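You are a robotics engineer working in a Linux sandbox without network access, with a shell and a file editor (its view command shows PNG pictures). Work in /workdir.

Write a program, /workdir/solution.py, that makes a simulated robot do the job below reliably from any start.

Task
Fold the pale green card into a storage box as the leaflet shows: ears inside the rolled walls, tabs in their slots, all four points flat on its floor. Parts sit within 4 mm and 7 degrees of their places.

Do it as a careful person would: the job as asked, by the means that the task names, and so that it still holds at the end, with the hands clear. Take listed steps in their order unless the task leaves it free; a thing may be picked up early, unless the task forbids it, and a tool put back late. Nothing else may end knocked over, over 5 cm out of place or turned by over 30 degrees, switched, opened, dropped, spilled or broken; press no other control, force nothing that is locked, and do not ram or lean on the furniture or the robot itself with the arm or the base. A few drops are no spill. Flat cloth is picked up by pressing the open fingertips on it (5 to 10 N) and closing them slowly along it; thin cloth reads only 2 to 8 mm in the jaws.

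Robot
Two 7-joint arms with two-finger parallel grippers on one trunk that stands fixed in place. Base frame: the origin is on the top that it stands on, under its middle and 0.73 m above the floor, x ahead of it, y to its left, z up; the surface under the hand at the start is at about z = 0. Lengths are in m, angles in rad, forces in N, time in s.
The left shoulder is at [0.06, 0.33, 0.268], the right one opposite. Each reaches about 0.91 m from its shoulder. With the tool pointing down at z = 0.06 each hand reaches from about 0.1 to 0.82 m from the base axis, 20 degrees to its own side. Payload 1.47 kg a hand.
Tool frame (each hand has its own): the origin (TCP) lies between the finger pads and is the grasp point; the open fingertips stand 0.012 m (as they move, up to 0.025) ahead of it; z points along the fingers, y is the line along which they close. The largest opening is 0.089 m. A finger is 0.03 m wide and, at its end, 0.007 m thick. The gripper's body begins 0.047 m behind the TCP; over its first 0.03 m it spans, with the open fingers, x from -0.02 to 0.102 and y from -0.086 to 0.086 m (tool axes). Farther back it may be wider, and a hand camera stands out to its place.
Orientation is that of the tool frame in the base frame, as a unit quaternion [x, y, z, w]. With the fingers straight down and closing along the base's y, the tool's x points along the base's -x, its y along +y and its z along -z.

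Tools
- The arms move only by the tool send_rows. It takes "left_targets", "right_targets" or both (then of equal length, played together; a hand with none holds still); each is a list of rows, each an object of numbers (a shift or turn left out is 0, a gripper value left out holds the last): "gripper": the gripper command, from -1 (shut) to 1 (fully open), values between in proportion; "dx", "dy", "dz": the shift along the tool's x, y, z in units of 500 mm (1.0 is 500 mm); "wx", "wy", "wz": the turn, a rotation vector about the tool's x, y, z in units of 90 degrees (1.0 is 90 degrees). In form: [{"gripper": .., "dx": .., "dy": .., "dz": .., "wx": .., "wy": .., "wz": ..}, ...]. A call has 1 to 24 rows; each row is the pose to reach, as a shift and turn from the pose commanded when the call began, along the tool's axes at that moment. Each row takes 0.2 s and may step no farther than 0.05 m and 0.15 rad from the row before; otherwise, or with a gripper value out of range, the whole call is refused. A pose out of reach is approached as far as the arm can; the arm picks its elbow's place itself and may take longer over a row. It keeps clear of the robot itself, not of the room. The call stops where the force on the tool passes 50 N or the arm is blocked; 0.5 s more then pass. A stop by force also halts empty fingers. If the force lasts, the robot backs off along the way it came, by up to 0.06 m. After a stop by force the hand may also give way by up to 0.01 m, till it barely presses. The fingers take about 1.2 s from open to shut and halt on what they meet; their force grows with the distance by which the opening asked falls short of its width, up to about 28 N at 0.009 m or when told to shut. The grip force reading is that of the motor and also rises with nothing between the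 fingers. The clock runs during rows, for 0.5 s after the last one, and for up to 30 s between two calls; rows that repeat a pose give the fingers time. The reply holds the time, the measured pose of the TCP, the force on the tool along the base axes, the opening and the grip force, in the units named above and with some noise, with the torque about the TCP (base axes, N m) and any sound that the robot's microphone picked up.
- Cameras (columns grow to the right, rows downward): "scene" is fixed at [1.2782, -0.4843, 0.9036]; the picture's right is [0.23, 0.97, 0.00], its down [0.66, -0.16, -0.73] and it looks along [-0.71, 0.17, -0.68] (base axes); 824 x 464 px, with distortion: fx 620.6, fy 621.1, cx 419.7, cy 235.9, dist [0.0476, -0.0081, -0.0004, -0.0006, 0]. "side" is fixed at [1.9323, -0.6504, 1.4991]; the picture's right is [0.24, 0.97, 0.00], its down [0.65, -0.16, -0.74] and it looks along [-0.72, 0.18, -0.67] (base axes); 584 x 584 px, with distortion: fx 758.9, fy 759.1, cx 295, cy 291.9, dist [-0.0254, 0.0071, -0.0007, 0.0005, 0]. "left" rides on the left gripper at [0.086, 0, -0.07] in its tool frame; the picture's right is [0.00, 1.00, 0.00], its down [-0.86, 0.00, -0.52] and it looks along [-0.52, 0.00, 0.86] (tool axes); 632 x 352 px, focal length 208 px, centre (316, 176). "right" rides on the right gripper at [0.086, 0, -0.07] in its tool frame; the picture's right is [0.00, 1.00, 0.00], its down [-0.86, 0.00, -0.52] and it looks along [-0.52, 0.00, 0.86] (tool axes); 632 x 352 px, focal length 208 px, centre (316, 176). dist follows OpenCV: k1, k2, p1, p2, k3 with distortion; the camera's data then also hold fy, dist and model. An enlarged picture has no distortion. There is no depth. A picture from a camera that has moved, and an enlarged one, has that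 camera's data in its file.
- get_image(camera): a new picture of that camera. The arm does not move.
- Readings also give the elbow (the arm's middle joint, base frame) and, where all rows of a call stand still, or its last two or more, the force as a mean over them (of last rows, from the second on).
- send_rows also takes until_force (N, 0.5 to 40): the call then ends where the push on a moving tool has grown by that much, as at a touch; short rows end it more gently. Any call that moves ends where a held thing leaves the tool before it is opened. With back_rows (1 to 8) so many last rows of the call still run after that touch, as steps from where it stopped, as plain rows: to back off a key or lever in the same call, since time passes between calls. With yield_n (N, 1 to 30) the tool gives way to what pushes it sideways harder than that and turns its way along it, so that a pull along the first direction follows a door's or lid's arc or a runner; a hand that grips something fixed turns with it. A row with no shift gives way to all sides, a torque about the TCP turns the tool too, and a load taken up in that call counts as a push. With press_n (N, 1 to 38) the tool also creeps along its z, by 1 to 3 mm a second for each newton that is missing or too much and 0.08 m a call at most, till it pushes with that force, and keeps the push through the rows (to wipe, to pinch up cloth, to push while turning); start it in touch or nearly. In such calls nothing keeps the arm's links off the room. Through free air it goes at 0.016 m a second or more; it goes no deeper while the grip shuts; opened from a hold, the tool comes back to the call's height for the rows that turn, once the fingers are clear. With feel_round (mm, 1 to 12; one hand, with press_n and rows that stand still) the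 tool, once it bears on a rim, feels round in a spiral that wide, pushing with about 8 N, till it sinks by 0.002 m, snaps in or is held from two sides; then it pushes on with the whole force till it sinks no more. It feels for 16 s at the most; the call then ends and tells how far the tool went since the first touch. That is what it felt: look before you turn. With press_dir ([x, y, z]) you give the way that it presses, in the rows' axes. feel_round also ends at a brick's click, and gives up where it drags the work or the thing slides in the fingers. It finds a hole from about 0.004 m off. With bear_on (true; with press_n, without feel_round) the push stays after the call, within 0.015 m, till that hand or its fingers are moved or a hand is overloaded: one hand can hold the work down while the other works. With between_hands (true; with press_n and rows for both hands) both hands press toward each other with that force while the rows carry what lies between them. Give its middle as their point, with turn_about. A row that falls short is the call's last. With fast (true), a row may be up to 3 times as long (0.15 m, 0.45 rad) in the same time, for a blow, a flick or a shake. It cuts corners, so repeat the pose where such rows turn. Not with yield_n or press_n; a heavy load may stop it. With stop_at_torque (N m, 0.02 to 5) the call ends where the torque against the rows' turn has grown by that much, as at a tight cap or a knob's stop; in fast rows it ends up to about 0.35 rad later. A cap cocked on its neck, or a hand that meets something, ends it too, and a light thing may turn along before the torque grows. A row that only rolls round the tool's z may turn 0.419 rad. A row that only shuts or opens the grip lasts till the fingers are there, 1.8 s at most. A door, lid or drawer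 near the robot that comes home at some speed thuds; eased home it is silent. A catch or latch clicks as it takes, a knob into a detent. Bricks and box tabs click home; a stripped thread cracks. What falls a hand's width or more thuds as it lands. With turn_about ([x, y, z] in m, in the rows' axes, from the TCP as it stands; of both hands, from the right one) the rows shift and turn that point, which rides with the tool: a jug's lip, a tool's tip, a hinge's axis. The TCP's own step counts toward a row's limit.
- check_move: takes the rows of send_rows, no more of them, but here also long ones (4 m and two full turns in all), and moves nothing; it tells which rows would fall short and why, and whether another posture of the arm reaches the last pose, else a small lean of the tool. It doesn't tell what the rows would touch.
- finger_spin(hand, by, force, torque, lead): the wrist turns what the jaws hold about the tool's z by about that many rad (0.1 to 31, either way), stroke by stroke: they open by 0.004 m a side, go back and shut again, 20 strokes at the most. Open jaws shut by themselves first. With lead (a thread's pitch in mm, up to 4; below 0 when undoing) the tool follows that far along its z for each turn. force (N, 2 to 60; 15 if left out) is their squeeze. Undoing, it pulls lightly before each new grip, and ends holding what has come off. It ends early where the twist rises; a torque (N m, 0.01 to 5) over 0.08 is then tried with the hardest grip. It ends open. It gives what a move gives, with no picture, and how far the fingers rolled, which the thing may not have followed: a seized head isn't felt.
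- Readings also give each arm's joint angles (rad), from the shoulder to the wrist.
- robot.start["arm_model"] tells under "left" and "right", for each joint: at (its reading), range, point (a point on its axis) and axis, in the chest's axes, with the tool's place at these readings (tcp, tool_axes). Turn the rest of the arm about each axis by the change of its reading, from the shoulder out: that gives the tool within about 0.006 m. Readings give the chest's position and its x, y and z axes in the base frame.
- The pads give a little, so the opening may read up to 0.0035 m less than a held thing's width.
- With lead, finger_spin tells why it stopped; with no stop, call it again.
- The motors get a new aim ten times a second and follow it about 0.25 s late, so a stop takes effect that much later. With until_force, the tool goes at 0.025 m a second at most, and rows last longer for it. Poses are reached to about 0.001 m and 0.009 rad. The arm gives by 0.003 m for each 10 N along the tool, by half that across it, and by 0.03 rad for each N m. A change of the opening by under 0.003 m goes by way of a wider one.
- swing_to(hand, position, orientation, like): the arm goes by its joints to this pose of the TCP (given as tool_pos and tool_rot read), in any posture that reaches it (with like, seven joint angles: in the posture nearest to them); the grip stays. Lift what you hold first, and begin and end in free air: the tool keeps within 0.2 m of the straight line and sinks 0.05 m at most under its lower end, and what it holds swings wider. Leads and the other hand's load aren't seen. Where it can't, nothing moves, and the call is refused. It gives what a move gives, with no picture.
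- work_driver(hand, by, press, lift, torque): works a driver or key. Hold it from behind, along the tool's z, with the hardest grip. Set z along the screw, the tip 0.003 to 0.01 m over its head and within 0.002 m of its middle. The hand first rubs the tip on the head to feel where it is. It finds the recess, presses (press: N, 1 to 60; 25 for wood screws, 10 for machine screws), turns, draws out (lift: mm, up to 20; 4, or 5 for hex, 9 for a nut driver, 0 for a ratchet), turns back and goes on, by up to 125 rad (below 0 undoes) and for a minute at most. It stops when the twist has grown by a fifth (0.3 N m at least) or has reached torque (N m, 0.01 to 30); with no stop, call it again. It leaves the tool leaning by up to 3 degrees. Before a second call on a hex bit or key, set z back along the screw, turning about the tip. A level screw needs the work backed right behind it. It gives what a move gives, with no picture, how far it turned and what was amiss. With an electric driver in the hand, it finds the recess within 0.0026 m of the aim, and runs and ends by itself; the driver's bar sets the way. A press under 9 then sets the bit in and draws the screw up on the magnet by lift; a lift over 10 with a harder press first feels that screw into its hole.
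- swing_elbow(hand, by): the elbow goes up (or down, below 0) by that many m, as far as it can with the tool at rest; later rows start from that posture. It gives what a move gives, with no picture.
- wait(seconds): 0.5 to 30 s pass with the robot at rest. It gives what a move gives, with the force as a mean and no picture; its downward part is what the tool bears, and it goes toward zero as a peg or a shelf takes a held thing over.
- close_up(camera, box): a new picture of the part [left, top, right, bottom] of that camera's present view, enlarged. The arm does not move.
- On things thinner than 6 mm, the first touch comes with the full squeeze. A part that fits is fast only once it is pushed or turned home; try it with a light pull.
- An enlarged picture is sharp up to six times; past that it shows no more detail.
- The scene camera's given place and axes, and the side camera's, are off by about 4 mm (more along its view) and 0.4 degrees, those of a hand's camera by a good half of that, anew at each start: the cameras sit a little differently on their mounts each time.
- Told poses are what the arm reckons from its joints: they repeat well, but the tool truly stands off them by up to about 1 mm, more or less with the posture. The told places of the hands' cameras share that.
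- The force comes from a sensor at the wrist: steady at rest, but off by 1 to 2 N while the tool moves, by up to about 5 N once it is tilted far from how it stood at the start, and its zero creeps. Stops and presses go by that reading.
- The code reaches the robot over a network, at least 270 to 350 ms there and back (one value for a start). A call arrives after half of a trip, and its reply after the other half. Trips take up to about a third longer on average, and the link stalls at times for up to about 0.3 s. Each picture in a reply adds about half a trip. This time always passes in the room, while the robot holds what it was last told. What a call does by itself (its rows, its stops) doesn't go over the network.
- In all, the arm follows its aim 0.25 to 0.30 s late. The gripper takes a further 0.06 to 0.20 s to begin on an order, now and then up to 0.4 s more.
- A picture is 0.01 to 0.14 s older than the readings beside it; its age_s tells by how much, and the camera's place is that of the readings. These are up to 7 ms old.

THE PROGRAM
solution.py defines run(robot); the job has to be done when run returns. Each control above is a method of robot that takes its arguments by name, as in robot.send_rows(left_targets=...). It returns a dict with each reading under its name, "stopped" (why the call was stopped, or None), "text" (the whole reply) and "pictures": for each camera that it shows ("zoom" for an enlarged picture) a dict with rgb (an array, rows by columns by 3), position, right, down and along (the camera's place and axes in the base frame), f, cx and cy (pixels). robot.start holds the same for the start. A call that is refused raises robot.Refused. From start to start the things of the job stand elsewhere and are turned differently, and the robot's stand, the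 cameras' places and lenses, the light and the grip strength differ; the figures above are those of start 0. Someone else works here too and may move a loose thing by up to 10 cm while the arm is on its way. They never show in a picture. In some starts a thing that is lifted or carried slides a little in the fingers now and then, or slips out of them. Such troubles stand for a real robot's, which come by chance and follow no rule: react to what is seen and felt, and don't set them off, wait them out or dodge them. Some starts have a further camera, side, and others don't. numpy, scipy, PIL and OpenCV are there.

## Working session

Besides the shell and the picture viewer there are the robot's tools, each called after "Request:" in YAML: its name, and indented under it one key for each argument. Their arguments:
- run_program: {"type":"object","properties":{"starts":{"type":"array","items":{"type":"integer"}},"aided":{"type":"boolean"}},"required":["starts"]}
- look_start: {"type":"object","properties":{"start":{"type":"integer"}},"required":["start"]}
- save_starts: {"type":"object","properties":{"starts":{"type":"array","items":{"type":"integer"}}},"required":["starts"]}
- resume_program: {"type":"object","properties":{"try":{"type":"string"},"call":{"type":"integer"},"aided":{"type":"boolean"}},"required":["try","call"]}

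Start 0 reads:
time_s: 0.0
left_tool_pos: [0.4611, -0.0337, 0.2439]
left_tool_rot: [0.001, 1.0, 0.0, 0.0]
left_force: [0.0, 0.0, 0.0]
left_moment: [0.0, 0.0, 0.0]
left_opening: 0.0888
left_gripper_force: 0.1
left_joint angles: [0.611, 0.232, 0.14, 1.707, -0.035, 1.204, -2.384]
left_elbow: [0.153, 0.256, 0.541]
right_tool_pos: [0.2556, -0.3856, 0.2511]
right_tool_rot: [0.0, 1.0, 0.0, 0.0]
right_force: [0.0, 0.0, 0.0]
right_moment: [0.0, 0.0, 0.0]
right_opening: 0.0888
right_gripper_force: 0.0
right_joint angles: [-0.867, -1.121, 0.386, 2.705, 0.347, 1.529, 2.435]
right_elbow: [-0.082, -0.1322, 0.439]
chest position: [0.0001, -0.0001, 0.268]
chest axes: [[1.0, 0.0, 0.0], [0.0, 1.0, 0.0], [0.0, 0.0, 1.0]]
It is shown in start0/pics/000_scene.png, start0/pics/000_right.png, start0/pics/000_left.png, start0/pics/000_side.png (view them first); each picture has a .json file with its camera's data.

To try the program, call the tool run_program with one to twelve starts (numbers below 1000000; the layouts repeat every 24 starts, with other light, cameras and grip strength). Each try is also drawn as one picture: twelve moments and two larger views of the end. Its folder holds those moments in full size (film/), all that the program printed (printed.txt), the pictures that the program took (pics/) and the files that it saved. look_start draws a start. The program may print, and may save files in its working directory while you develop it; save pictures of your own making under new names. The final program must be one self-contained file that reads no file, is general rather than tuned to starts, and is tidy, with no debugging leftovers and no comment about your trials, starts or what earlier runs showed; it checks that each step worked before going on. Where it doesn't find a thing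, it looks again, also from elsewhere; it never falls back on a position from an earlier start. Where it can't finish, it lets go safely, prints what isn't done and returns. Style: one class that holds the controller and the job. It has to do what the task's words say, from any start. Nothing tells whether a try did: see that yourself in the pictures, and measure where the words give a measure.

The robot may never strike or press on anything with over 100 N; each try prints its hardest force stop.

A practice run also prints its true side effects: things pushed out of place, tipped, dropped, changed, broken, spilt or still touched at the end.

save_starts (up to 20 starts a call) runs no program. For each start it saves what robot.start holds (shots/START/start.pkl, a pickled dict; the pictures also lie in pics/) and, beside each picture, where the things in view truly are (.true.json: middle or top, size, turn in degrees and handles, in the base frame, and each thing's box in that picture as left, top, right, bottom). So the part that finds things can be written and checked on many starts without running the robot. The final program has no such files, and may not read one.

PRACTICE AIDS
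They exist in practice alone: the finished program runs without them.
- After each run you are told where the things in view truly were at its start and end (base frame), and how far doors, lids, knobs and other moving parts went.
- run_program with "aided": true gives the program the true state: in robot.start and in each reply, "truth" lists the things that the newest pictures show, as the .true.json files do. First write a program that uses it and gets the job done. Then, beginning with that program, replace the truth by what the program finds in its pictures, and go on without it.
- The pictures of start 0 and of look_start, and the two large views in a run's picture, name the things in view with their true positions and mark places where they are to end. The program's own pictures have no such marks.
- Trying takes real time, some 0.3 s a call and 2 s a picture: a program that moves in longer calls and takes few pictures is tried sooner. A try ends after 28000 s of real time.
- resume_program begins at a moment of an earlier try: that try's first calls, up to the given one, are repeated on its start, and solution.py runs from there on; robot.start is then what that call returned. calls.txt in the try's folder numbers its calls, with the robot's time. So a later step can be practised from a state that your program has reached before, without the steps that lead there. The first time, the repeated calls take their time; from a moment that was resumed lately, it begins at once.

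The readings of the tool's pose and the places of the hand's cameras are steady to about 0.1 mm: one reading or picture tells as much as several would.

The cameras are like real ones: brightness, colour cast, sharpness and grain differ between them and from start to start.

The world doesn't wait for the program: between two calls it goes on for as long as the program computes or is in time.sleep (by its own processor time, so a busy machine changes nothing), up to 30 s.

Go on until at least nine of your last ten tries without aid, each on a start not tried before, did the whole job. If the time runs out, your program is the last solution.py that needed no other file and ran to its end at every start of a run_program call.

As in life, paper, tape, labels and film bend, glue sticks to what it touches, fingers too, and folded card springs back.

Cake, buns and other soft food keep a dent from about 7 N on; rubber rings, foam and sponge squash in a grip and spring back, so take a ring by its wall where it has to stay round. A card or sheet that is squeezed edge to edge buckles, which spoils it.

```bash
cd /workdir; ls -laR . | head -50; cat start0/pics/*.json; nproc; free -g; python3 -c "import sys, numpy, scipy, cv2; print(sys.version, numpy.__version__, scipy.__version__, cv2.__version__)"
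```

```text
.:
total 16
drwxr-xr-x  4 agent agent 4096 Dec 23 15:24 .
drwxr-xr-x 22 root  root  4096 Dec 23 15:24 ..
drwxr-xr-x  2 agent agent 4096 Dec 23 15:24 pics
drwxr-xr-x  3 agent agent 4096 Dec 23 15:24 start0

./pics:
total 8
drwxr-xr-x 2 agent agent 4096 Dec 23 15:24 .
drwxr-xr-x 4 agent agent 4096 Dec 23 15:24 ..

./start0:
total 12
drwxr-xr-x 3 agent agent 4096 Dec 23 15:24 .
drwxr-xr-x 4 agent agent 4096 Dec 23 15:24 ..
drwxr-xr-x 2 agent agent 4096 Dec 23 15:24 pics

./start0/pics:
total 1724
drwxr-xr-x 2 agent agent   4096 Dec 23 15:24 .
drwxr-xr-x 3 agent agent   4096 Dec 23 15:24 ..
-rw-r--r-- 1 agent agent    192 Jan  1  1970 000_left.json
-rw-r--r-- 1 agent agent 328068 Jan  1  1970 000_left.png
-rw-r--r-- 1 agent agent    194 Jan  1  1970 000_right.json
-rw-r--r-- 1 agent agent 348041 Jan  1  1970 000_right.png
-rw-r--r-- 1 agent agent    278 Jan  1  1970 000_scene.json
-rw-r--r-- 1 agent agent 550434 Jan  1  1970 000_scene.png
-rw-r--r-- 1 agent agent    277 Jan  1  1970 000_side.json
-rw-r--r-- 1 agent agent 506185 Jan  1  1970 000_side.png
{"position": [0.375, -0.0323, 0.3137], "right": [0.0021, 1.0, 0.0005], "down": [0.856, -0.0021, 0.517], "along": [0.517, -0.0007, -0.856], "f": 208.4, "cx": 316.0, "cy": 176.0, "age_s": 0.039}{"position": [0.17, -0.3862, 0.3217], "right": [-0.0005, 1.0, 0.0001], "down": [0.8555, 0.0003, 0.5177], "along": [0.5177, 0.0003, -0.8555], "f": 208.4, "cx": 316.0, "cy": 176.0, "age_s": 0.045}{"position": [1.2782, -0.4843, 0.9036], "right": [0.2305, 0.9731, 0.0], "down": [0.6611, -0.1566, -0.7338], "along": [-0.7141, 0.1691, -0.6793], "f": 620.6, "cx": 419.7, "cy": 235.9, "fy": 621.1, "dist": [0.0476, -0.0081, -0.0004, -0.0006, 0], "model": "radial", "age_s": 0.032}{"position": [1.9323, -0.6504, 1.4991], "right": [0.2414,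 0.9704, 0.0], "down": [0.6507, -0.1619, -0.7418], "along": [-0.7199, 0.1791, -0.6706], "f": 758.9, "cx": 295.0, "cy": 291.9, "fy": 759.1, "dist": [-0.0254, 0.0071, -0.0007, 0.0005, 0], "model": "radial", "age_s": 0.031}2
               total        used        free      shared  buff/cache   available
Mem:               3           0           3           0           0           3
Swap:              0           0           0
3.13.15 (main, Aug  5 2026, 12:25:43) [GCC 15.3.0] 2.3.5 1.16.1 4.12.0
```

View /workdir/start0/pics/000_scene.png

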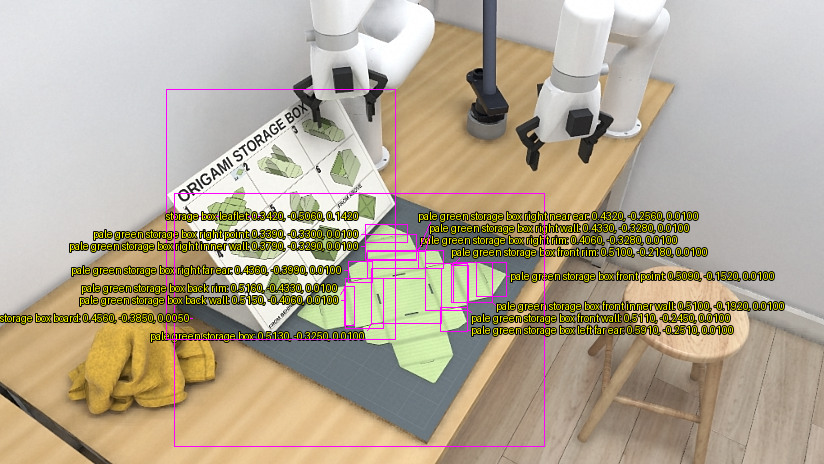

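View /workdir/start0/pics/000_left.png

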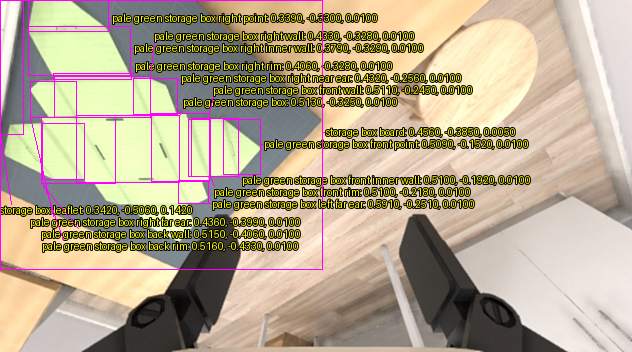

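View /workdir/start0/pics/000_right.png

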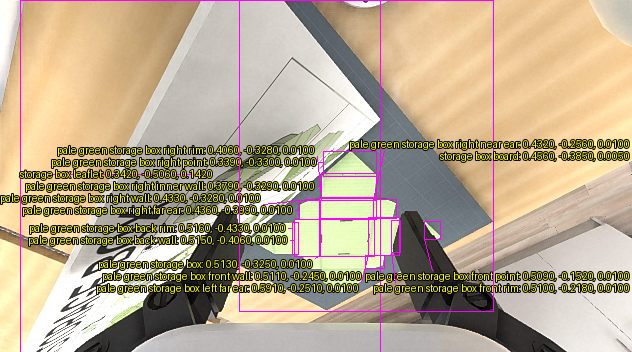

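View /workdir/start0/pics/000_side.png

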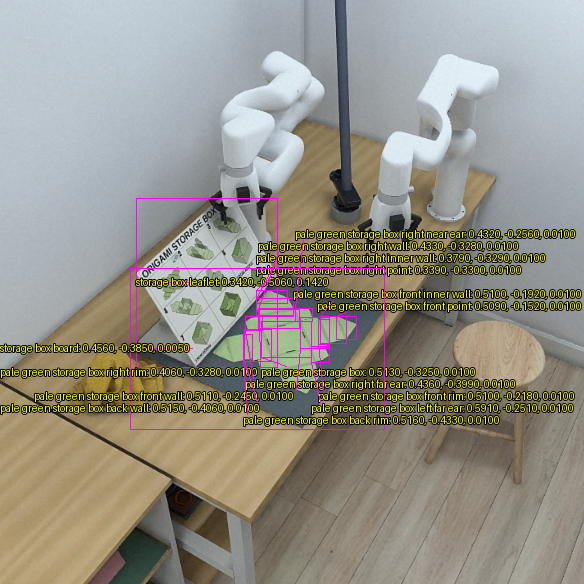

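Request:
save_starts:
  starts: [0,1,2,3,4,5,6,7,8,9,10,11]

```text
shots/0: start.pkl, pics/000_scene.true.json, pics/000_right.true.json, pics/000_left.true.json, pics/000_side.true.json
shots/1: start.pkl, pics/000_scene.true.json, pics/000_right.true.json, pics/000_left.true.json, pics/000_side.true.json
shots/2: start.pkl, pics/000_scene.true.json, pics/000_right.true.json, pics/000_left.true.json, pics/000_side.true.json
shots/3: start.pkl, pics/000_scene.true.json, pics/000_right.true.json, pics/000_left.true.json, pics/000_side.true.json
shots/4: start.pkl, pics/000_scene.true.json, pics/000_right.true.json, pics/000_left.true.json, pics/000_side.true.json
shots/5: start.pkl, pics/000_scene.true.json, pics/000_right.true.json, pics/000_left.true.json, pics/000_side.true.json
shots/6: start.pkl, pics/000_scene.true.json, pics/000_right.true.json, pics/000_left.true.json, pics/000_side.true.json
shots/7: start.pkl, pics/000_scene.true.json, pics/000_right.true.json, pics/000_left.true.json, pics/000_side.true.json
shots/8: start.pkl, pics/000_scene.true.json, pics/000_right.true.json, pics/000_left.true.json, pics/000_side.true.json
shots/9: start.pkl, pics/000_scene.true.json, pics/000_right.true.json, pics/000_left.true.json, pics/000_side.true.json
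shots/10: start.pkl, pics/000_scene.true.json, pics/000_right.true.json, pics/000_left.true.json, pics/000_side.true.json
shots/11: start.pkl, pics/000_scene.true.json, pics/000_right.true.json, pics/000_left.true.json, pics/000_side.true.json
```

Request:
save_starts:
  starts: [12,13,14,15,16,17,18,19,20,21,22,23]

```text
shots/12: start.pkl, pics/000_scene.true.json, pics/000_right.true.json, pics/000_left.true.json, pics/000_side.true.json
shots/13: start.pkl, pics/000_scene.true.json, pics/000_right.true.json, pics/000_left.true.json, pics/000_side.true.json
shots/14: start.pkl, pics/000_scene.true.json, pics/000_right.true.json, pics/000_left.true.json, pics/000_side.true.json
shots/15: start.pkl, pics/000_scene.true.json, pics/000_right.true.json, pics/000_left.true.json, pics/000_side.true.json
shots/16: start.pkl, pics/000_scene.true.json, pics/000_right.true.json, pics/000_left.true.json, pics/000_side.true.json
shots/17: start.pkl, pics/000_scene.true.json, pics/000_right.true.json, pics/000_left.true.json, pics/000_side.true.json
shots/18: start.pkl, pics/000_scene.true.json, pics/000_right.true.json, pics/000_left.true.json, pics/000_side.true.json
shots/19: start.pkl, pics/000_scene.true.json, pics/000_right.true.json, pics/000_left.true.json, pics/000_side.true.json
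shots/20: start.pkl, pics/000_scene.true.json, pics/000_right.true.json, pics/000_left.true.json, pics/000_side.true.json
shots/21: start.pkl, pics/000_scene.true.json, pics/000_right.true.json, pics/000_left.true.json, pics/000_side.true.json
shots/22: start.pkl, pics/000_scene.true.json, pics/000_right.true.json, pics/000_left.true.json, pics/000_side.true.json
shots/23: start.pkl, pics/000_scene.true.json, pics/000_right.true.json, pics/000_left.true.json, pics/000_side.true.json
```

```bash
cd /workdir; ls -R shots/0; for f in shots/0/pics/*.true.json; do echo $f; cat $f; echo; done; python3 -c "
import pickle
s=pickle.load(open('shots/0/start.pkl','rb'))
for k,v in s.items():
    if k!='pictures': print(k,v)
print({k:{a:(b if a!='rgb' else b.shape) for a,b in v.items()} for k,v in s['pictures'].items()})
"
```

```text
shots/0:
pics
start.pkl

shots/0/pics:
000_left.json
000_left.png
000_left.true.json
000_right.json
000_right.png
000_right.true.json
000_scene.json
000_scene.png
000_scene.true.json
000_side.json
000_side.png
000_side.true.json
shots/0/pics/000_left.true.json
{"time_s": 0.0, "things": [{"name": "pale green storage box", "centre": [0.513, -0.325, 0.01], "size": [0.11, 0.11, 0.002], "yaw": -179.0, "tilt": 0, "foot_top_z": [0.009, 0.011], "box": [76, 115, 179, 182]}, {"name": "storage box leaflet", "centre": [0.342, -0.506, 0.142], "size": [0.42, 0.193, 0.265], "yaw": 136.0, "tilt": 0, "foot_top_z": [0.009, 0.274], "box": [0, 0, 23, 134]}, {"name": "pale green storage box right point", "centre": [0.339, -0.33, 0.01], "handles": [[0.319, -0.331, 0.01]], "moves": "turns", "axis": [-0.03, 1.0, 0.0], "pivot": [0.356, -0.33, 0.01], "now": -0.0, "shut_open": [-90.0, 0.0], "box": [28, 0, 108, 31]}, {"name": "pale green storage box front point", "centre": [0.509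, -0.152, 0.01], "handles": [[0.508, -0.131, 0.01]], "moves": "turns", "axis": [1.0, 0.03, 0.0], "pivot": [0.509, -0.168, 0.01], "now": -0.0, "shut_open": [-90.0, 0.0], "box": [223, 119, 260, 174]}, {"name": "pale green storage box right inner wall", "centre": [0.379, -0.329, 0.01], "moves": "turns", "axis": [-0.03, 1.0, 0.0], "pivot": [0.403, -0.328, 0.01], "now": -0.0, "shut_open": [90.0, 0.0], "box": [28, 26, 130, 75]}, {"name": "pale green storage box front inner wall", "centre": [0.51, -0.192, 0.01], "moves": "turns", "axis": [1.0, 0.03, 0.0], "pivot": [0.51, -0.216, 0.01], "now": -0.0, "shut_open": [90.0, 0.0], "box": [191, 118, 238, 176]}, {"name": "pale green storage box right rim", "centre": [0.406, -0.328, 0.01], "moves": "turns", "axis": [-0.03, 1.0, 0.0], "pivot": [0.408, -0.328, 0.01], "now": -0.0, "shut_open": [90.0, 0.0], "box": [53, 73, 131, 79]}, {"name": "pale green storage box right far ear", "centre": [0.436, -0.399, 0.01], "handles": [[0.44, -0.412, 0.01]], "moves": "turns", "axis": [-1.0, -0.03, 0.0], "pivot": [0.434, -0.38, 0.01], "now": -0.0, "shut_open": [90.0, 0.0], "box": [30, 81, 76, 117]}, {"name": "pale green storage box front rim", "centre": [0.51, -0.218, 0.01], "moves": "turns", "axis": [1.0, 0.03, 0.0], "pivot": [0.51, -0.221, 0.01], "now": -0.0, "shut_open": [90.0, 0.0], "box": [188, 119, 210, 176]}, {"name": "pale green storage box right wall", "centre": [0.433, -0.328, 0.01], "moves": "turns", "axis": [-0.03, 1.0, 0.0], "pivot": [0.458, -0.327, 0.01], "now": -0.0, "shut_open": [90.0, 0.0], "box": [54, 76, 150, 117]}, {"name": "storage box board", "centre": [0.456, -0.385, 0.005], "size": [0.48, 0.535, 0.009], "yaw": 136.0, "tilt": 0, "foot_top_z": [0.0, 0.009], "box": [0, 0, 322, 269]}, {"name": "pale green storage box front wall", "centre":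 [0.511, -0.245, 0.01], "moves": "turns", "axis": [1.0, 0.03, 0.0], "pivot": [0.512, -0.27, 0.01], "now": -0.0, "shut_open": [90.0, 0.0], "box": [151, 113, 209, 181]}, {"name": "pale green storage box right near ear", "centre": [0.432, -0.256, 0.01], "handles": [[0.441, -0.243, 0.01]], "moves": "turns", "axis": [1.0, 0.03, 0.0], "pivot": [0.431, -0.275, 0.01], "now": -0.0, "shut_open": [90.0, 0.0], "box": [133, 78, 177, 114]}, {"name": "pale green storage box left far ear", "centre": [0.591, -0.251, 0.01], "handles": [[0.586, -0.239, 0.01]], "moves": "turns", "axis": [1.0, 0.03, 0.0], "pivot": [0.592, -0.271, 0.01], "now": -0.0, "shut_open": [90.0, 0.0], "box": [178, 180, 208, 203]}, {"name": "pale green storage box back wall", "centre": [0.515, -0.406, 0.01], "moves": "turns", "axis": [-1.0, -0.03, 0.0], "pivot": [0.514, -0.38, 0.01], "now": -0.0, "shut_open": [90.0, 0.0], "box": [41, 117, 115, 183]}, {"name": "pale green storage box back rim", "centre": [0.516, -0.433, 0.01], "moves": "turns", "axis": [-1.0, -0.03, 0.0], "pivot": [0.516, -0.43, 0.01], "now": -0.0, "shut_open": [90.0, 0.0], "box": [42, 123, 84, 179]}]}
shots/0/pics/000_right.true.json
{"time_s": 0.0, "things": [{"name": "pale green storage box", "centre": [0.513, -0.325, 0.01], "size": [0.11, 0.11, 0.002], "yaw": -179.0, "tilt": 0, "foot_top_z": [0.009, 0.011], "box": [319, 218, 374, 256]}, {"name": "storage box leaflet", "centre": [0.342, -0.506, 0.142], "size": [0.42, 0.193, 0.265], "yaw": 136.0, "tilt": 0, "foot_top_z": [0.009, 0.274], "box": [20, 0, 380, 352]}, {"name": "pale green storage box right point", "centre": [0.339, -0.33, 0.01], "handles": [[0.319, -0.331, 0.01]], "moves": "turns", "axis": [-0.03, 1.0, 0.0], "pivot": [0.356, -0.33, 0.01], "now": -0.0, "shut_open": [-90.0, 0.0], "box": [323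, 151, 376, 176]}, {"name": "pale green storage box front point", "centre": [0.509, -0.152, 0.01], "handles": [[0.508, -0.131, 0.01]], "moves": "turns", "axis": [1.0, 0.03, 0.0], "pivot": [0.509, -0.168, 0.01], "now": -0.0, "shut_open": [-90.0, 0.0], "box": [424, 221, 440, 239]}, {"name": "pale green storage box right inner wall", "centre": [0.379, -0.329, 0.01], "moves": "turns", "axis": [-0.03, 1.0, 0.0], "pivot": [0.403, -0.328, 0.01], "now": -0.0, "shut_open": [90.0, 0.0], "box": [321, 173, 376, 198]}, {"name": "pale green storage box front inner wall", "centre": [0.51, -0.192, 0.01], "moves": "turns", "axis": [1.0, 0.03, 0.0], "pivot": [0.51, -0.216, 0.01], "now": -0.0, "shut_open": [90.0, 0.0]}, {"name": "pale green storage box right rim", "centre": [0.406, -0.328, 0.01], "moves": "turns", "axis": [-0.03, 1.0, 0.0], "pivot": [0.408, -0.328, 0.01], "now": -0.0, "shut_open": [90.0, 0.0], "box": [321, 197, 375, 200]}, {"name": "pale green storage box right far ear", "centre": [0.436, -0.399, 0.01], "handles": [[0.44, -0.412, 0.01]], "moves": "turns", "axis": [-1.0, -0.03, 0.0], "pivot": [0.434, -0.38, 0.01], "now": -0.0, "shut_open": [90.0, 0.0], "box": [299, 200, 320, 219]}, {"name": "pale green storage box front rim", "centre": [0.51, -0.218, 0.01], "moves": "turns", "axis": [1.0, 0.03, 0.0], "pivot": [0.51, -0.221, 0.01], "now": -0.0, "shut_open": [90.0, 0.0], "box": [391, 220, 400, 252]}, {"name": "pale green storage box right wall", "centre": [0.433, -0.328, 0.01], "moves": "turns", "axis": [-0.03, 1.0, 0.0], "pivot": [0.458, -0.327, 0.01], "now": -0.0, "shut_open": [90.0, 0.0], "box": [319, 198, 376, 219]}, {"name": "storage box board", "centre": [0.456, -0.385, 0.005], "size": [0.48, 0.535, 0.009], "yaw": 136.0, "tilt": 0, "foot_top_z": [0.0, 0.009], "box": [239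, 0, 493, 311]}, {"name": "pale green storage box front wall", "centre": [0.511, -0.245, 0.01], "moves": "turns", "axis": [1.0, 0.03, 0.0], "pivot": [0.512, -0.27, 0.01], "now": -0.0, "shut_open": [90.0, 0.0], "box": [368, 217, 399, 255]}, {"name": "pale green storage box right near ear", "centre": [0.432, -0.256, 0.01], "handles": [[0.441, -0.243, 0.01]], "moves": "turns", "axis": [1.0, 0.03, 0.0], "pivot": [0.431, -0.275, 0.01], "now": -0.0, "shut_open": [90.0, 0.0], "box": [373, 199, 396, 218]}, {"name": "pale green storage box left far ear", "centre": [0.591, -0.251, 0.01], "handles": [[0.586, -0.239, 0.01]], "moves": "turns", "axis": [1.0, 0.03, 0.0], "pivot": [0.592, -0.271, 0.01], "now": -0.0, "shut_open": [90.0, 0.0], "box": [365, 255, 384, 268]}, {"name": "pale green storage box back wall", "centre": [0.515, -0.406, 0.01], "moves": "turns", "axis": [-1.0, -0.03, 0.0], "pivot": [0.514, -0.38, 0.01], "now": -0.0, "shut_open": [90.0, 0.0], "box": [294, 219, 320, 256]}, {"name": "pale green storage box back rim", "centre": [0.516, -0.433, 0.01], "moves": "turns", "axis": [-1.0, -0.03, 0.0], "pivot": [0.516, -0.43, 0.01], "now": -0.0, "shut_open": [90.0, 0.0], "box": [292, 222, 298, 254]}]}
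shots/0/pics/000_scene.true.json
{"time_s": 0.0, "things": [{"name": "pale green storage box", "centre": [0.513, -0.325, 0.01], "size": [0.11, 0.11, 0.002], "yaw": -179.0, "tilt": 0, "foot_top_z": [0.009, 0.011], "box": [371, 268, 441, 323]}, {"name": "storage box leaflet", "centre": [0.342, -0.506, 0.142], "size": [0.42, 0.193, 0.265], "yaw": 136.0, "tilt": 0, "foot_top_z": [0.009, 0.274], "box": [166, 89, 395, 339]}, {"name": "pale green storage box right point", "centre": [0.339, -0.33, 0.01], "handles": [[0.319, -0.331, 0.01]], "moves": "turns", "axis": [-0.03, 1.0, 0.0], "pivot": [0.356, -0.33, 0.01], "now": -0.0, "shut_open": [-90.0, 0.0], "box": [365, 224, 407, 242]}, {"name": "pale green storage box front point", "centre": [0.509, -0.152, 0.01], "handles": [[0.508, -0.131, 0.01]], "moves": "turns", "axis": [1.0, 0.03, 0.0], "pivot": [0.509, -0.168, 0.01], "now": -0.0, "shut_open": [-90.0, 0.0], "box": [476, 262, 506, 296]}, {"name": "pale green storage box right inner wall", "centre": [0.379, -0.329, 0.01], "moves": "turns", "axis": [-0.03, 1.0, 0.0], "pivot": [0.403, -0.328, 0.01], "now": -0.0, "shut_open": [90.0, 0.0], "box": [365, 234, 416, 259]}, {"name": "pale green storage box front inner wall", "centre": [0.51, -0.192, 0.01], "moves": "turns", "axis": [1.0, 0.03, 0.0], "pivot": [0.51, -0.216, 0.01], "now": -0.0, "shut_open": [90.0, 0.0], "box": [453, 262, 492, 302]}, {"name": "pale green storage box right rim", "centre": [0.406, -0.328, 0.01], "moves": "turns", "axis": [-0.03, 1.0, 0.0], "pivot": [0.408, -0.328, 0.01], "now": -0.0, "shut_open": [90.0, 0.0], "box": [367, 250, 416, 260]}, {"name": "pale green storage box right far ear", "centre": [0.436, -0.399, 0.01], "handles": [[0.44, -0.412, 0.01]], "moves": "turns", "axis": [-1.0, -0.03, 0.0], "pivot":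 [0.434, -0.38, 0.01], "now": -0.0, "shut_open": [90.0, 0.0], "box": [348, 261, 372, 282]}, {"name": "pale green storage box front rim", "centre": [0.51, -0.218, 0.01], "moves": "turns", "axis": [1.0, 0.03, 0.0], "pivot": [0.51, -0.221, 0.01], "now": -0.0, "shut_open": [90.0, 0.0], "box": [451, 265, 468, 302]}, {"name": "pale green storage box right wall", "centre": [0.433, -0.328, 0.01], "moves": "turns", "axis": [-0.03, 1.0, 0.0], "pivot": [0.458, -0.327, 0.01], "now": -0.0, "shut_open": [90.0, 0.0], "box": [367, 251, 425, 278]}, {"name": "storage box board", "centre": [0.456, -0.385, 0.005], "size": [0.48, 0.535, 0.009], "yaw": 136.0, "tilt": 0, "foot_top_z": [0.0, 0.009], "box": [174, 193, 544, 446]}, {"name": "pale green storage box front wall", "centre": [0.511, -0.245, 0.01], "moves": "turns", "axis": [1.0, 0.03, 0.0], "pivot": [0.512, -0.27, 0.01], "now": -0.0, "shut_open": [90.0, 0.0], "box": [425, 263, 467, 310]}, {"name": "pale green storage box right near ear", "centre": [0.432, -0.256, 0.01], "handles": [[0.441, -0.243, 0.01]], "moves": "turns", "axis": [1.0, 0.03, 0.0], "pivot": [0.431, -0.275, 0.01], "now": -0.0, "shut_open": [90.0, 0.0], "box": [418, 250, 443, 268]}, {"name": "pale green storage box left far ear", "centre": [0.591, -0.251, 0.01], "handles": [[0.586, -0.239, 0.01]], "moves": "turns", "axis": [1.0, 0.03, 0.0], "pivot": [0.592, -0.271, 0.01], "now": -0.0, "shut_open": [90.0, 0.0], "box": [440, 307, 467, 331]}, {"name": "pale green storage box back wall", "centre": [0.515, -0.406, 0.01], "moves": "turns", "axis": [-1.0, -0.03, 0.0], "pivot": [0.514, -0.38, 0.01], "now": -0.0, "shut_open": [90.0, 0.0], "box": [345, 278, 383, 328]}, {"name": "pale green storage box back rim", "centre": [0.516, -0.433, 0.01], "moves": "turns", "axis": [-1.0, -0.03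, 0.0], "pivot": [0.516, -0.43, 0.01], "now": -0.0, "shut_open": [90.0, 0.0], "box": [344, 286, 354, 325]}]}
shots/0/pics/000_side.true.json
{"time_s": 0.0, "things": [{"name": "pale green storage box", "centre": [0.513, -0.325, 0.01], "size": [0.11, 0.11, 0.002], "yaw": -179.0, "tilt": 0, "foot_top_z": [0.009, 0.011], "box": [261, 321, 311, 357]}, {"name": "storage box leaflet", "centre": [0.342, -0.506, 0.142], "size": [0.42, 0.193, 0.265], "yaw": 136.0, "tilt": 0, "foot_top_z": [0.009, 0.274], "box": [136, 198, 277, 367]}, {"name": "pale green storage box right point", "centre": [0.339, -0.33, 0.01], "handles": [[0.319, -0.331, 0.01]], "moves": "turns", "axis": [-0.03, 1.0, 0.0], "pivot": [0.356, -0.33, 0.01], "now": -0.0, "shut_open": [-90.0, 0.0], "box": [256, 290, 287, 303]}, {"name": "pale green storage box front point", "centre": [0.509, -0.152, 0.01], "handles": [[0.508, -0.131, 0.01]], "moves": "turns", "axis": [1.0, 0.03, 0.0], "pivot": [0.509, -0.168, 0.01], "now": -0.0, "shut_open": [-90.0, 0.0], "box": [336, 316, 356, 339]}, {"name": "pale green storage box right inner wall", "centre": [0.379, -0.329, 0.01], "moves": "turns", "axis": [-0.03, 1.0, 0.0], "pivot": [0.403, -0.328, 0.01], "now": -0.0, "shut_open": [90.0, 0.0], "box": [256, 298, 293, 315]}, {"name": "pale green storage box front inner wall", "centre": [0.51, -0.192, 0.01], "moves": "turns", "axis": [1.0, 0.03, 0.0], "pivot": [0.51, -0.216, 0.01], "now": -0.0, "shut_open": [90.0, 0.0], "box": [320, 316, 346, 343]}, {"name": "pale green storage box right rim", "centre": [0.406, -0.328, 0.01], "moves": "turns", "axis": [-0.03, 1.0, 0.0], "pivot": [0.408, -0.328, 0.01], "now": -0.0, "shut_open": [90.0, 0.0], "box": [259, 308, 293, 316]}, {"name": "pale green storage box right far ear", "centre": [0.436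, -0.399, 0.01], "handles": [[0.44, -0.412, 0.01]], "moves": "turns", "axis": [-1.0, -0.03, 0.0], "pivot": [0.434, -0.38, 0.01], "now": -0.0, "shut_open": [90.0, 0.0], "box": [245, 316, 262, 330]}, {"name": "pale green storage box front rim", "centre": [0.51, -0.218, 0.01], "moves": "turns", "axis": [1.0, 0.03, 0.0], "pivot": [0.51, -0.221, 0.01], "now": -0.0, "shut_open": [90.0, 0.0], "box": [318, 319, 329, 344]}, {"name": "pale green storage box right wall", "centre": [0.433, -0.328, 0.01], "moves": "turns", "axis": [-0.03, 1.0, 0.0], "pivot": [0.458, -0.327, 0.01], "now": -0.0, "shut_open": [90.0, 0.0], "box": [258, 309, 299, 328]}, {"name": "storage box board", "centre": [0.456, -0.385, 0.005], "size": [0.48, 0.535, 0.009], "yaw": 136.0, "tilt": 0, "foot_top_z": [0.0, 0.009], "box": [130, 268, 384, 429]}, {"name": "pale green storage box front wall", "centre": [0.511, -0.245, 0.01], "moves": "turns", "axis": [1.0, 0.03, 0.0], "pivot": [0.512, -0.27, 0.01], "now": -0.0, "shut_open": [90.0, 0.0], "box": [300, 317, 329, 348]}, {"name": "pale green storage box right near ear", "centre": [0.432, -0.256, 0.01], "handles": [[0.441, -0.243, 0.01]], "moves": "turns", "axis": [1.0, 0.03, 0.0], "pivot": [0.431, -0.275, 0.01], "now": -0.0, "shut_open": [90.0, 0.0], "box": [295, 308, 312, 321]}, {"name": "pale green storage box left far ear", "centre": [0.591, -0.251, 0.01], "handles": [[0.586, -0.239, 0.01]], "moves": "turns", "axis": [1.0, 0.03, 0.0], "pivot": [0.592, -0.271, 0.01], "now": -0.0, "shut_open": [90.0, 0.0], "box": [311, 346, 329, 362]}, {"name": "pale green storage box back wall", "centre": [0.515, -0.406, 0.01], "moves": "turns", "axis": [-1.0, -0.03, 0.0], "pivot": [0.514, -0.38, 0.01], "now": -0.0, "shut_open": [90.0, 0.0], "box": [244, 329, 271, 361]}, {"name":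 "pale green storage box back rim", "centre": [0.516, -0.433, 0.01], "moves": "turns", "axis": [-1.0, -0.03, 0.0], "pivot": [0.516, -0.43, 0.01], "now": -0.0, "shut_open": [90.0, 0.0], "box": [243, 334, 252, 359]}]}
stopped None
text time_s: 0.0
left_tool_pos: [0.4611, -0.0337, 0.2439]
left_tool_rot: [0.001, 1.0, 0.0, 0.0]
left_force: [0.0, 0.0, 0.0]
left_moment: [0.0, 0.0, 0.0]
left_opening: 0.0888
left_gripper_force: 0.1
left_joint angles: [0.611, 0.232, 0.14, 1.707, -0.035, 1.204, -2.384]
left_elbow: [0.153, 0.256, 0.541]
right_tool_pos: [0.2556, -0.3856, 0.2511]
right_tool_rot: [0.0, 1.0, 0.0, 0.0]
right_force: [0.0, 0.0, 0.0]
right_moment: [0.0, 0.0, 0.0]
right_opening: 0.0888
right_gripper_force: 0.0
right_joint angles: [-0.867, -1.121, 0.386, 2.705, 0.347, 1.529, 2.435]
right_elbow: [-0.082, -0.1322, 0.439]
chest position: [0.0001, -0.0001, 0.268]
chest axes: [[1.0, 0.0, 0.0], [0.0, 1.0, 0.0], [0.0, 0.0, 1.0]]
time_s 0.0
left_tool_pos [0.4611, -0.0337, 0.2439]
left_tool_rot [0.001, 1.0, 0.0, 0.0]
left_force [0.0, 0.0, 0.0]
left_moment [0.0, 0.0, 0.0]
left_opening 0.0888
left_gripper_force 0.1
left_joint angles [0.611, 0.232, 0.14, 1.707, -0.035, 1.204, -2.384]
left_elbow [0.153, 0.256, 0.541]
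right_tool_pos [0.2556, -0.3856, 0.2511]
right_tool_rot [0.0, 1.0, 0.0, 0.0]
right_force [0.0, 0.0, 0.0]
right_moment [0.0, 0.0, 0.0]
right_opening 0.0888
right_gripper_force 0.0
right_joint angles [-0.867, -1.121, 0.386, 2.705, 0.347, 1.529, 2.435]
right_elbow [-0.082, -0.1322, 0.439]
chest position [0.0001, -0.0001, 0.268]
chest axes [[1.0, 0.0, 0.0], [0.0, 1.0, 0.0], [0.0, 0.0, 1.0]]
arm_model {'left': {'at': [0.61139, 0.23265, 0.1405, 1.70711, -0.03491, 1.20515, -2.38325], 'range': [[-3.05433, 3.05433], [-2.02458, 2.05949], [-3.05433, 3.05433], [-0.05236, 3.15905], [-3.05433, 3.05433], [-1.65806, 3.10669], [-3.05433, 3.05433]], 'point': [[0.06, 0.33, 0.0], [0.06, 0.33, 0.0], [0.1153, 0.2912, 0.2851], [0.1525, 0.2562, 0.2732], [0.4062, 0.0186, 0.2227], [0.4062, 0.0186, 0.2227], [0.4612, -0.0337, 0.1257]], 'axis': [[0.0, 0.0, -1.0], [0.5739, 0.8189, 0.0], [-0.1888, 0.1323, -0.9731], [0.6798, 0.7327, -0.0323], [-0.6764, 0.6434, 0.3583], [0.6893, 0.7245, 0.0004], [0.0003, -0.0008, 1.0]], 'slides': [False, False, False, False, False, False, False], 'tcp': [0.4611, -0.0336, -0.0241], 'tool_axes': [[-1.0, 0.0023, 0.0003], [0.0023, 1.0, 0.0008], [-0.0003, 0.0008, -1.0]]}, 'right': {'at': [-0.8676, -1.12068, 0.38659, 2.70456, 0.34697, 1.52961, 2.43404], 'range': [[-3.05433, 3.05433], [-2.02458, 2.05949], [-3.05433, 3.05433], [-0.05236, 3.15905], [-3.05433, 3.05433], [-1.65806, 3.10669], [-3.05433, 3.05433]], 'point': [[0.06, -0.33, 0.0], [0.06, -0.33, 0.0], [-0.1106, -0.1288, 0.1275], [-0.0818, -0.1321, 0.1713], [0.1977, -0.3364, 0.23], [0.1977, -0.3364, 0.23], [0.2555, -0.3857, 0.133]], 'axis': [[0.0, 0.0, 1.0], [0.7628, 0.6466, 0.0], [-0.5822, 0.6868, 0.4351], [0.6005, 0.724, -0.3394], [0.7595, -0.6492, -0.0412], [0.6498, 0.7601, 0.0004], [0.0002, 0.0004, -1.0]], 'slides':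 [False, False, False, False, False, False, False], 'tcp': [0.2555, -0.3857, -0.0168], 'tool_axes': [[-1.0, -0.0003, -0.0002], [-0.0003, 1.0, 0.0004], [0.0002, 0.0004, -1.0]]}}
{'scene': {'position': array([ 1.2782, -0.4843,  0.9036]), 'right': array([0.2305, 0.9731, 0.    ]), 'down': array([ 0.6611, -0.1566, -0.7338]), 'along': array([-0.7141,  0.1691, -0.6793]), 'f': 620.6, 'cx': 419.7, 'cy': 235.9, 'fy': 621.1, 'dist': array([ 0.0476, -0.0081, -0.0004, -0.0006,  0.    ]), 'model': 'radial', 'age_s': 0.032, 'rgb': (464, 824, 3)}, 'right': {'position': array([ 0.17  , -0.3862,  0.3217]), 'right': array([-5.e-04,  1.e+00,  1.e-04]), 'down': array([8.555e-01, 3.000e-04, 5.177e-01]), 'along': array([ 5.177e-01,  3.000e-04, -8.555e-01]), 'f': 208.4, 'cx': 316.0, 'cy': 176.0, 'age_s': 0.045, 'rgb': (352, 632, 3)}, 'left': {'position': array([ 0.375 , -0.0323,  0.3137]), 'right': array([2.1e-03, 1.0e+00, 5.0e-04]), 'down': array([ 0.856 , -0.0021,  0.517 ]), 'along': array([ 5.17e-01, -7.00e-04, -8.56e-01]), 'f': 208.4, 'cx': 316.0, 'cy': 176.0, 'age_s': 0.039, 'rgb': (352, 632, 3)}, 'side': {'position': array([ 1.9323, -0.6504,  1.4991]), 'right': array([0.2414, 0.9704, 0.    ]), 'down': array([ 0.6507, -0.1619, -0.7418]), 'along': array([-0.7199,  0.1791, -0.6706]), 'f': 758.9, 'cx': 295.0, 'cy': 291.9, 'fy': 759.1, 'dist': array([-0.0254,  0.0071, -0.0007,  0.0005,  0.    ]), 'model': 'radial', 'age_s': 0.031, 'rgb': (584, 584, 3)}}
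```

View /workdir/shots/0/pics/000_scene.png

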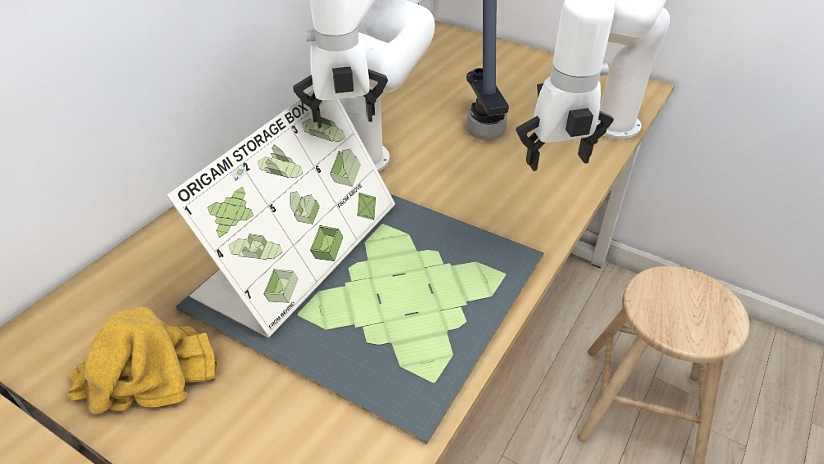

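```bash
cd /workdir; cat > summ.py <<'E'
import json,glob,pickle
import numpy as np
from PIL import Image
ims=[]
for s in range(24):
    th={}
    for f in glob.glob(f'shots/{s}/pics/*.true.json'):
        for t in json.load(open(f))['things']: th[t['name']]=t
    st=pickle.load(open(f'shots/{s}/start.pkl','rb'))
    print(s, list(st['pictures']), 'L',st['left_tool_pos'],'R',st['right_tool_pos'], st['chest position'])
    for n,t in th.items():
        if 'size' in t: print('    ',n,t['centre'],t['size'],t['yaw'],t['foot_top_z'])
    ims.append(st['pictures']['scene']['rgb'])
for k in range(2):
    W=Image.new('RGB',(3*620,4*350))
    for i in range(12):
        W.paste(Image.fromarray(ims[k*12+i]).resize((620,350)),((i%3)*620,(i//3)*350))
    W.save(f'pics/all{k}.png')
E
python3 summ.py
cat > solution.py <<'E'
from PIL import Image
def run(robot):
    r=robot.close_up(camera='scene', box=[160,90,400,340])
    r=robot.close_up(camera='scene', box=[175,150,295,260])
    r=robot.close_up(camera='scene', box=[245,100,365,210])
    r=robot.close_up(camera='scene', box=[220,210,340,330])
    r=robot.close_up(camera='scene', box=[280,140,400,270])
    r=robot.close_up(camera='scene', box=[290,215,515,390])
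    print(r['text'])
    print({k:{a:(b if a!='rgb' else b.shape) for a,b in v.items()} for k,v in r['pictures'].items()})
    print([a for a in dir(robot) if not a.startswith('_')])
E
```

```text
0 ['scene', 'right', 'left', 'side'] L [0.4611, -0.0337, 0.2439] R [0.2556, -0.3856, 0.2511] [0.0001, -0.0001, 0.268]
     pale green storage box [0.513, -0.325, 0.01] [0.11, 0.11, 0.002] -179.0 [0.009, 0.011]
     storage box leaflet [0.342, -0.506, 0.142] [0.42, 0.193, 0.265] 136.0 [0.009, 0.274]
     storage box board [0.456, -0.385, 0.005] [0.48, 0.535, 0.009] 136.0 [0.0, 0.009]
1 ['scene', 'right', 'left', 'side'] L [0.4042, 0.4972, 0.3195] R [0.3899, 0.0366, 0.3309] [-0.0001, -0.0001, 0.268]
     pale green storage box [0.385, 0.436, 0.01] [0.11, 0.11, 0.002] -91.0 [0.009, 0.011]
     storage box board [0.442, 0.377, 0.005] [0.48, 0.535, 0.009] -136.0 [0.0, 0.009]
2 ['scene', 'right', 'left', 'side'] L [0.4623, -0.0086, 0.3185] R [0.4317, -0.4477, 0.3128] [0.0001, 0.0, 0.268]
     pale green storage box [0.512, -0.332, 0.01] [0.11, 0.11, 0.002] 178.0 [0.009, 0.011]
     storage box leaflet [0.331, -0.502, 0.142] [0.42, 0.193, 0.265] 133.0 [0.009, 0.274]
     storage box board [0.452, -0.388, 0.005] [0.48, 0.535, 0.009] 133.0 [0.0, 0.009]
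3 ['scene', 'right', 'left', 'side'] L [0.4611, -0.0387, 0.2213] R [0.3492, -0.5341, 0.3511] [-0.0001, 0.0001, 0.268]
     pale green storage box [0.519, -0.34, 0.01] [0.11, 0.11, 0.002] 178.0 [0.009, 0.011]
     storage box leaflet [0.339, -0.511, 0.142] [0.42, 0.193, 0.265] 133.0 [0.009, 0.274]
     storage box board [0.459, -0.397, 0.005] [0.48, 0.535, 0.009] 133.0 [0.0, 0.009]
4 ['scene', 'right', 'left', 'side'] L [0.3469, 0.4062, 0.3357] R [0.3883, 0.0498, 0.2823] [-0.0, -0.0001, 0.268]
     pale green storage box [0.4, 0.457, 0.01] [0.11, 0.11, 0.002] -93.0 [0.009, 0.011]
     storage box leaflet [0.565, 0.272, 0.142] [0.42, 0.193, 0.265] -138.0 [0.009, 0.274]
     storage box board [0.455, 0.396, 0.005] [0.48, 0.535, 0.009] -138.0 [0.0, 0.009]
5 ['scene', 'right', 'left', 'side'] L [0.3893, -0.0475, 0.2971] R [0.3369, -0.5017, 0.3509] [0.0001, -0.0001, 0.2679]
     pale green storage box [0.525, -0.328, 0.01] [0.11, 0.11, 0.002] 179.0 [0.009, 0.011]
     storage box leaflet [0.347, -0.502, 0.142] [0.42, 0.193, 0.265] 134.0 [0.009, 0.274]
     storage box board [0.466, -0.386, 0.005] [0.48, 0.535, 0.009] 134.0 [0.0, 0.009]
6 ['scene', 'right', 'left', 'side'] L [0.4633, -0.0018, 0.3179] R [0.2625, -0.381, 0.2646] [0.0, -0.0001, 0.268]
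     pale green storage box [0.514, -0.325, 0.01] [0.11, 0.11, 0.002] -177.0 [0.009, 0.011]
     storage box leaflet [0.348, -0.511, 0.142] [0.42, 0.193, 0.265] 138.0 [0.009, 0.274]
     storage box board [0.459, -0.387, 0.005] [0.48, 0.535, 0.009] 138.0 [0.0, 0.009]
7 ['scene', 'right', 'left', 'side'] L [0.4618, -0.0392, 0.2417] R [0.4545, -0.4832, 0.3149] [-0.0001, -0.0, 0.2678]
     pale green storage box [0.515, -0.316, 0.01] [0.11, 0.11, 0.002] -176.0 [0.009, 0.011]
     storage box leaflet [0.353, -0.505, 0.142] [0.42, 0.193, 0.265] 139.0 [0.009, 0.274]
     storage box board [0.462, -0.379, 0.005] [0.48, 0.535, 0.009] 139.0 [0.0, 0.009]
8 ['scene', 'right', 'left', 'side'] L [0.3902, -0.0332, 0.2761] R [0.3962, -0.4124, 0.301] [0.0001, -0.0, 0.268]
     pale green storage box [0.525, -0.328, 0.01] [0.11, 0.11, 0.002] -178.0 [0.009, 0.011]
     storage box leaflet [0.356, -0.511, 0.142] [0.42, 0.193, 0.265] 137.0 [0.009, 0.274]
     storage box board [0.469, -0.389, 0.005] [0.48, 0.535, 0.009] 137.0 [0.0, 0.009]
9 ['scene', 'right', 'left', 'side'] L [0.4369, 0.4682, 0.2746] R [0.4594, 0.0562, 0.27] [-0.0002, 0.0, 0.268]
     pale green storage box [0.417, 0.476, 0.01] [0.11, 0.11, 0.002] -87.0 [0.009, 0.011]
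     storage box board [0.478, 0.42, 0.005] [0.48, 0.535, 0.009] -132.0 [0.0, 0.009]
     storage box leaflet [0.602, 0.309, 0.142] [0.42, 0.193, 0.265] -132.0 [0.009, 0.274]
10 ['scene', 'right', 'left', 'side'] L [0.3824, 0.5142, 0.3101] R [0.5141, 0.0227, 0.2619] [-0.0, -0.0001, 0.2682]
     pale green storage box [0.385, 0.438, 0.01] [0.11, 0.11, 0.002] -91.0 [0.009, 0.011]
     storage box leaflet [0.558, 0.26, 0.142] [0.42, 0.193, 0.265] -136.0 [0.009, 0.274]
     storage box board [0.442, 0.379, 0.005] [0.48, 0.535, 0.009] -136.0 [0.0, 0.009]
11 ['scene', 'right', 'left', 'side'] L [0.4615, -0.0375, 0.2509] R [0.4135, -0.4552, 0.2566] [0.0001, 0.0, 0.268]
     pale green storage box [0.499, -0.318, 0.01] [0.11, 0.11, 0.002] -179.0 [0.009, 0.011]
     storage box leaflet [0.326, -0.497, 0.142] [0.42, 0.193, 0.265] 136.0 [0.009, 0.274]
     storage box board [0.441, -0.377, 0.005] [0.48, 0.535, 0.009] 136.0 [0.0, 0.009]
12 ['scene', 'right', 'left', 'side'] L [0.4629, -0.0168, 0.2503] R [0.4255, -0.4799, 0.2748] [-0.0001, -0.0001, 0.2681]
     pale green storage box [0.526, -0.318, 0.01] [0.11, 0.11, 0.002] -179.0 [0.009, 0.011]
     storage box leaflet [0.354, -0.498, 0.142] [0.42, 0.193, 0.265] 136.0 [0.009, 0.274]
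     storage box board [0.469, -0.378, 0.005] [0.48, 0.535, 0.009] 136.0 [0.0, 0.009]
13 ['scene', 'right', 'left', 'side'] L [0.2824, 0.4222, 0.3032] R [0.3845, 0.0737, 0.3399] [-0.0002, 0.0001, 0.2679]
     pale green storage box [0.401, 0.444, 0.01] [0.11, 0.11, 0.002] -93.0 [0.009, 0.011]
     storage box board [0.456, 0.383, 0.005] [0.48, 0.535, 0.009] -138.0 [0.0, 0.009]
14 ['scene', 'right', 'left', 'side'] L [0.4625, -0.0133, 0.2842] R [0.4395, -0.4886, 0.2671] [-0.0, 0.0001, 0.2679]
     pale green storage box [0.529, -0.314, 0.01] [0.11, 0.11, 0.002] -178.0 [0.009, 0.011]
     storage box leaflet [0.358, -0.495, 0.142] [0.42, 0.193, 0.265] 137.0 [0.009, 0.274]
     storage box board [0.472, -0.374, 0.005] [0.48, 0.535, 0.009] 137.0 [0.0, 0.009]
15 ['scene', 'right', 'left', 'side'] L [0.4623, -0.0039, 0.3441] R [0.4137, -0.446, 0.2465] [0.0, -0.0001, 0.2681]
     pale green storage box [0.52, -0.322, 0.01] [0.11, 0.11, 0.002] -179.0 [0.009, 0.011]
     storage box leaflet [0.348, -0.502, 0.142] [0.42, 0.193, 0.265] 136.0 [0.009, 0.274]
     storage box board [0.463, -0.382, 0.005] [0.48, 0.535, 0.009] 136.0 [0.0, 0.009]
16 ['scene', 'right', 'left', 'side'] L [0.3898, 0.5086, 0.2839] R [0.4557, 0.0783, 0.2767] [-0.0002, -0.0, 0.2681]
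     pale green storage box [0.326, 0.427, 0.01] [0.11, 0.11, 0.002] 4.0 [0.009, 0.011]
     storage box leaflet [0.583, 0.271, 0.142] [0.42, 0.193, 0.265] -133.0 [0.009, 0.274]
     storage box board [0.461, 0.385, 0.005] [0.48, 0.535, 0.009] -133.0 [0.0, 0.009]
17 ['scene', 'right', 'left', 'side'] L [0.4617, -0.0331, 0.3376] R [0.3565, -0.5074, 0.3509] [0.0001, -0.0, 0.2681]
     pale green storage box [0.567, -0.343, 0.01] [0.11, 0.11, 0.002] 179.0 [0.009, 0.011]
     storage box leaflet [0.389, -0.516, 0.142] [0.42, 0.193, 0.265] 134.0 [0.009, 0.274]
     storage box board [0.508, -0.401, 0.005] [0.48, 0.535, 0.009] 134.0 [0.0, 0.009]
18 ['scene', 'right', 'left', 'side'] L [0.4603, -0.0522, 0.2489] R [0.3592, -0.5307, 0.3359] [-0.0001, -0.0, 0.2678]
     pale green storage box [0.529, -0.325, 0.01] [0.11, 0.11, 0.002] -178.0 [0.009, 0.011]
     storage box leaflet [0.359, -0.506, 0.142] [0.42, 0.193, 0.265] 137.0 [0.009, 0.274]
     storage box board [0.473, -0.385, 0.005] [0.48, 0.535, 0.009] 137.0 [0.0, 0.009]
19 ['scene', 'right', 'left', 'side'] L [0.3748, 0.4857, 0.35] R [0.4541, 0.0885, 0.3004] [-0.0, 0.0, 0.268]
     pale green storage box [0.367, 0.455, 0.01] [0.11, 0.11, 0.002] -89.0 [0.009, 0.011]
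     storage box leaflet [0.545, 0.281, 0.142] [0.42, 0.193, 0.265] -134.0 [0.009, 0.274]
     storage box board [0.426, 0.397, 0.005] [0.48, 0.535, 0.009] -134.0 [0.0, 0.009]
20 ['scene', 'right', 'left', 'side'] L [0.4583, -0.0623, 0.2212] R [0.4466, -0.4742, 0.3113] [0.0002, -0.0, 0.2681]
     pale green storage box [0.511, -0.322, 0.01] [0.11, 0.11, 0.002] -176.0 [0.009, 0.011]
     storage box leaflet [0.348, -0.51, 0.142] [0.42, 0.193, 0.265] 139.0 [0.009, 0.274]
     storage box board [0.457, -0.384, 0.005] [0.48, 0.535, 0.009] 139.0 [0.0, 0.009]
21 ['scene', 'right', 'left', 'side'] L [0.462, -0.0276, 0.3197] R [0.4052, -0.5217, 0.3509] [-0.0001, 0.0, 0.2681]
     pale green storage box [0.532, -0.355, 0.01] [0.11, 0.11, 0.002] 177.0 [0.009, 0.011]
     storage box leaflet [0.346, -0.52, 0.142] [0.42, 0.193, 0.265] 132.0 [0.009, 0.274]
     storage box board [0.47, -0.41, 0.005] [0.48, 0.535, 0.009] 132.0 [0.0, 0.009]
22 ['scene', 'right', 'left', 'side'] L [0.4615, -0.0284, 0.2781] R [0.3892, -0.5094, 0.2972] [-0.0001, -0.0002, 0.268]
     pale green storage box [0.555, -0.271, 0.01] [0.11, 0.11, 0.002] -3.0 [0.009, 0.011]
     storage box leaflet [0.372, -0.496, 0.142] [0.42, 0.193, 0.265] 135.0 [0.009, 0.274]
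     storage box board [0.49, -0.379, 0.005] [0.48, 0.535, 0.009] 135.0 [0.0, 0.009]
23 ['scene', 'right', 'left', 'side'] L [0.1864, 0.7102, 0.2771] R [0.3883, 0.0522, 0.2498] [-0.0, -0.0001, 0.2679]
     pale green storage box [0.38, 0.469, 0.01] [0.11, 0.11, 0.002] -91.0 [0.009, 0.011]
     storage box leaflet [0.553, 0.291, 0.142] [0.42, 0.193, 0.265] -136.0 [0.009, 0.274]
```

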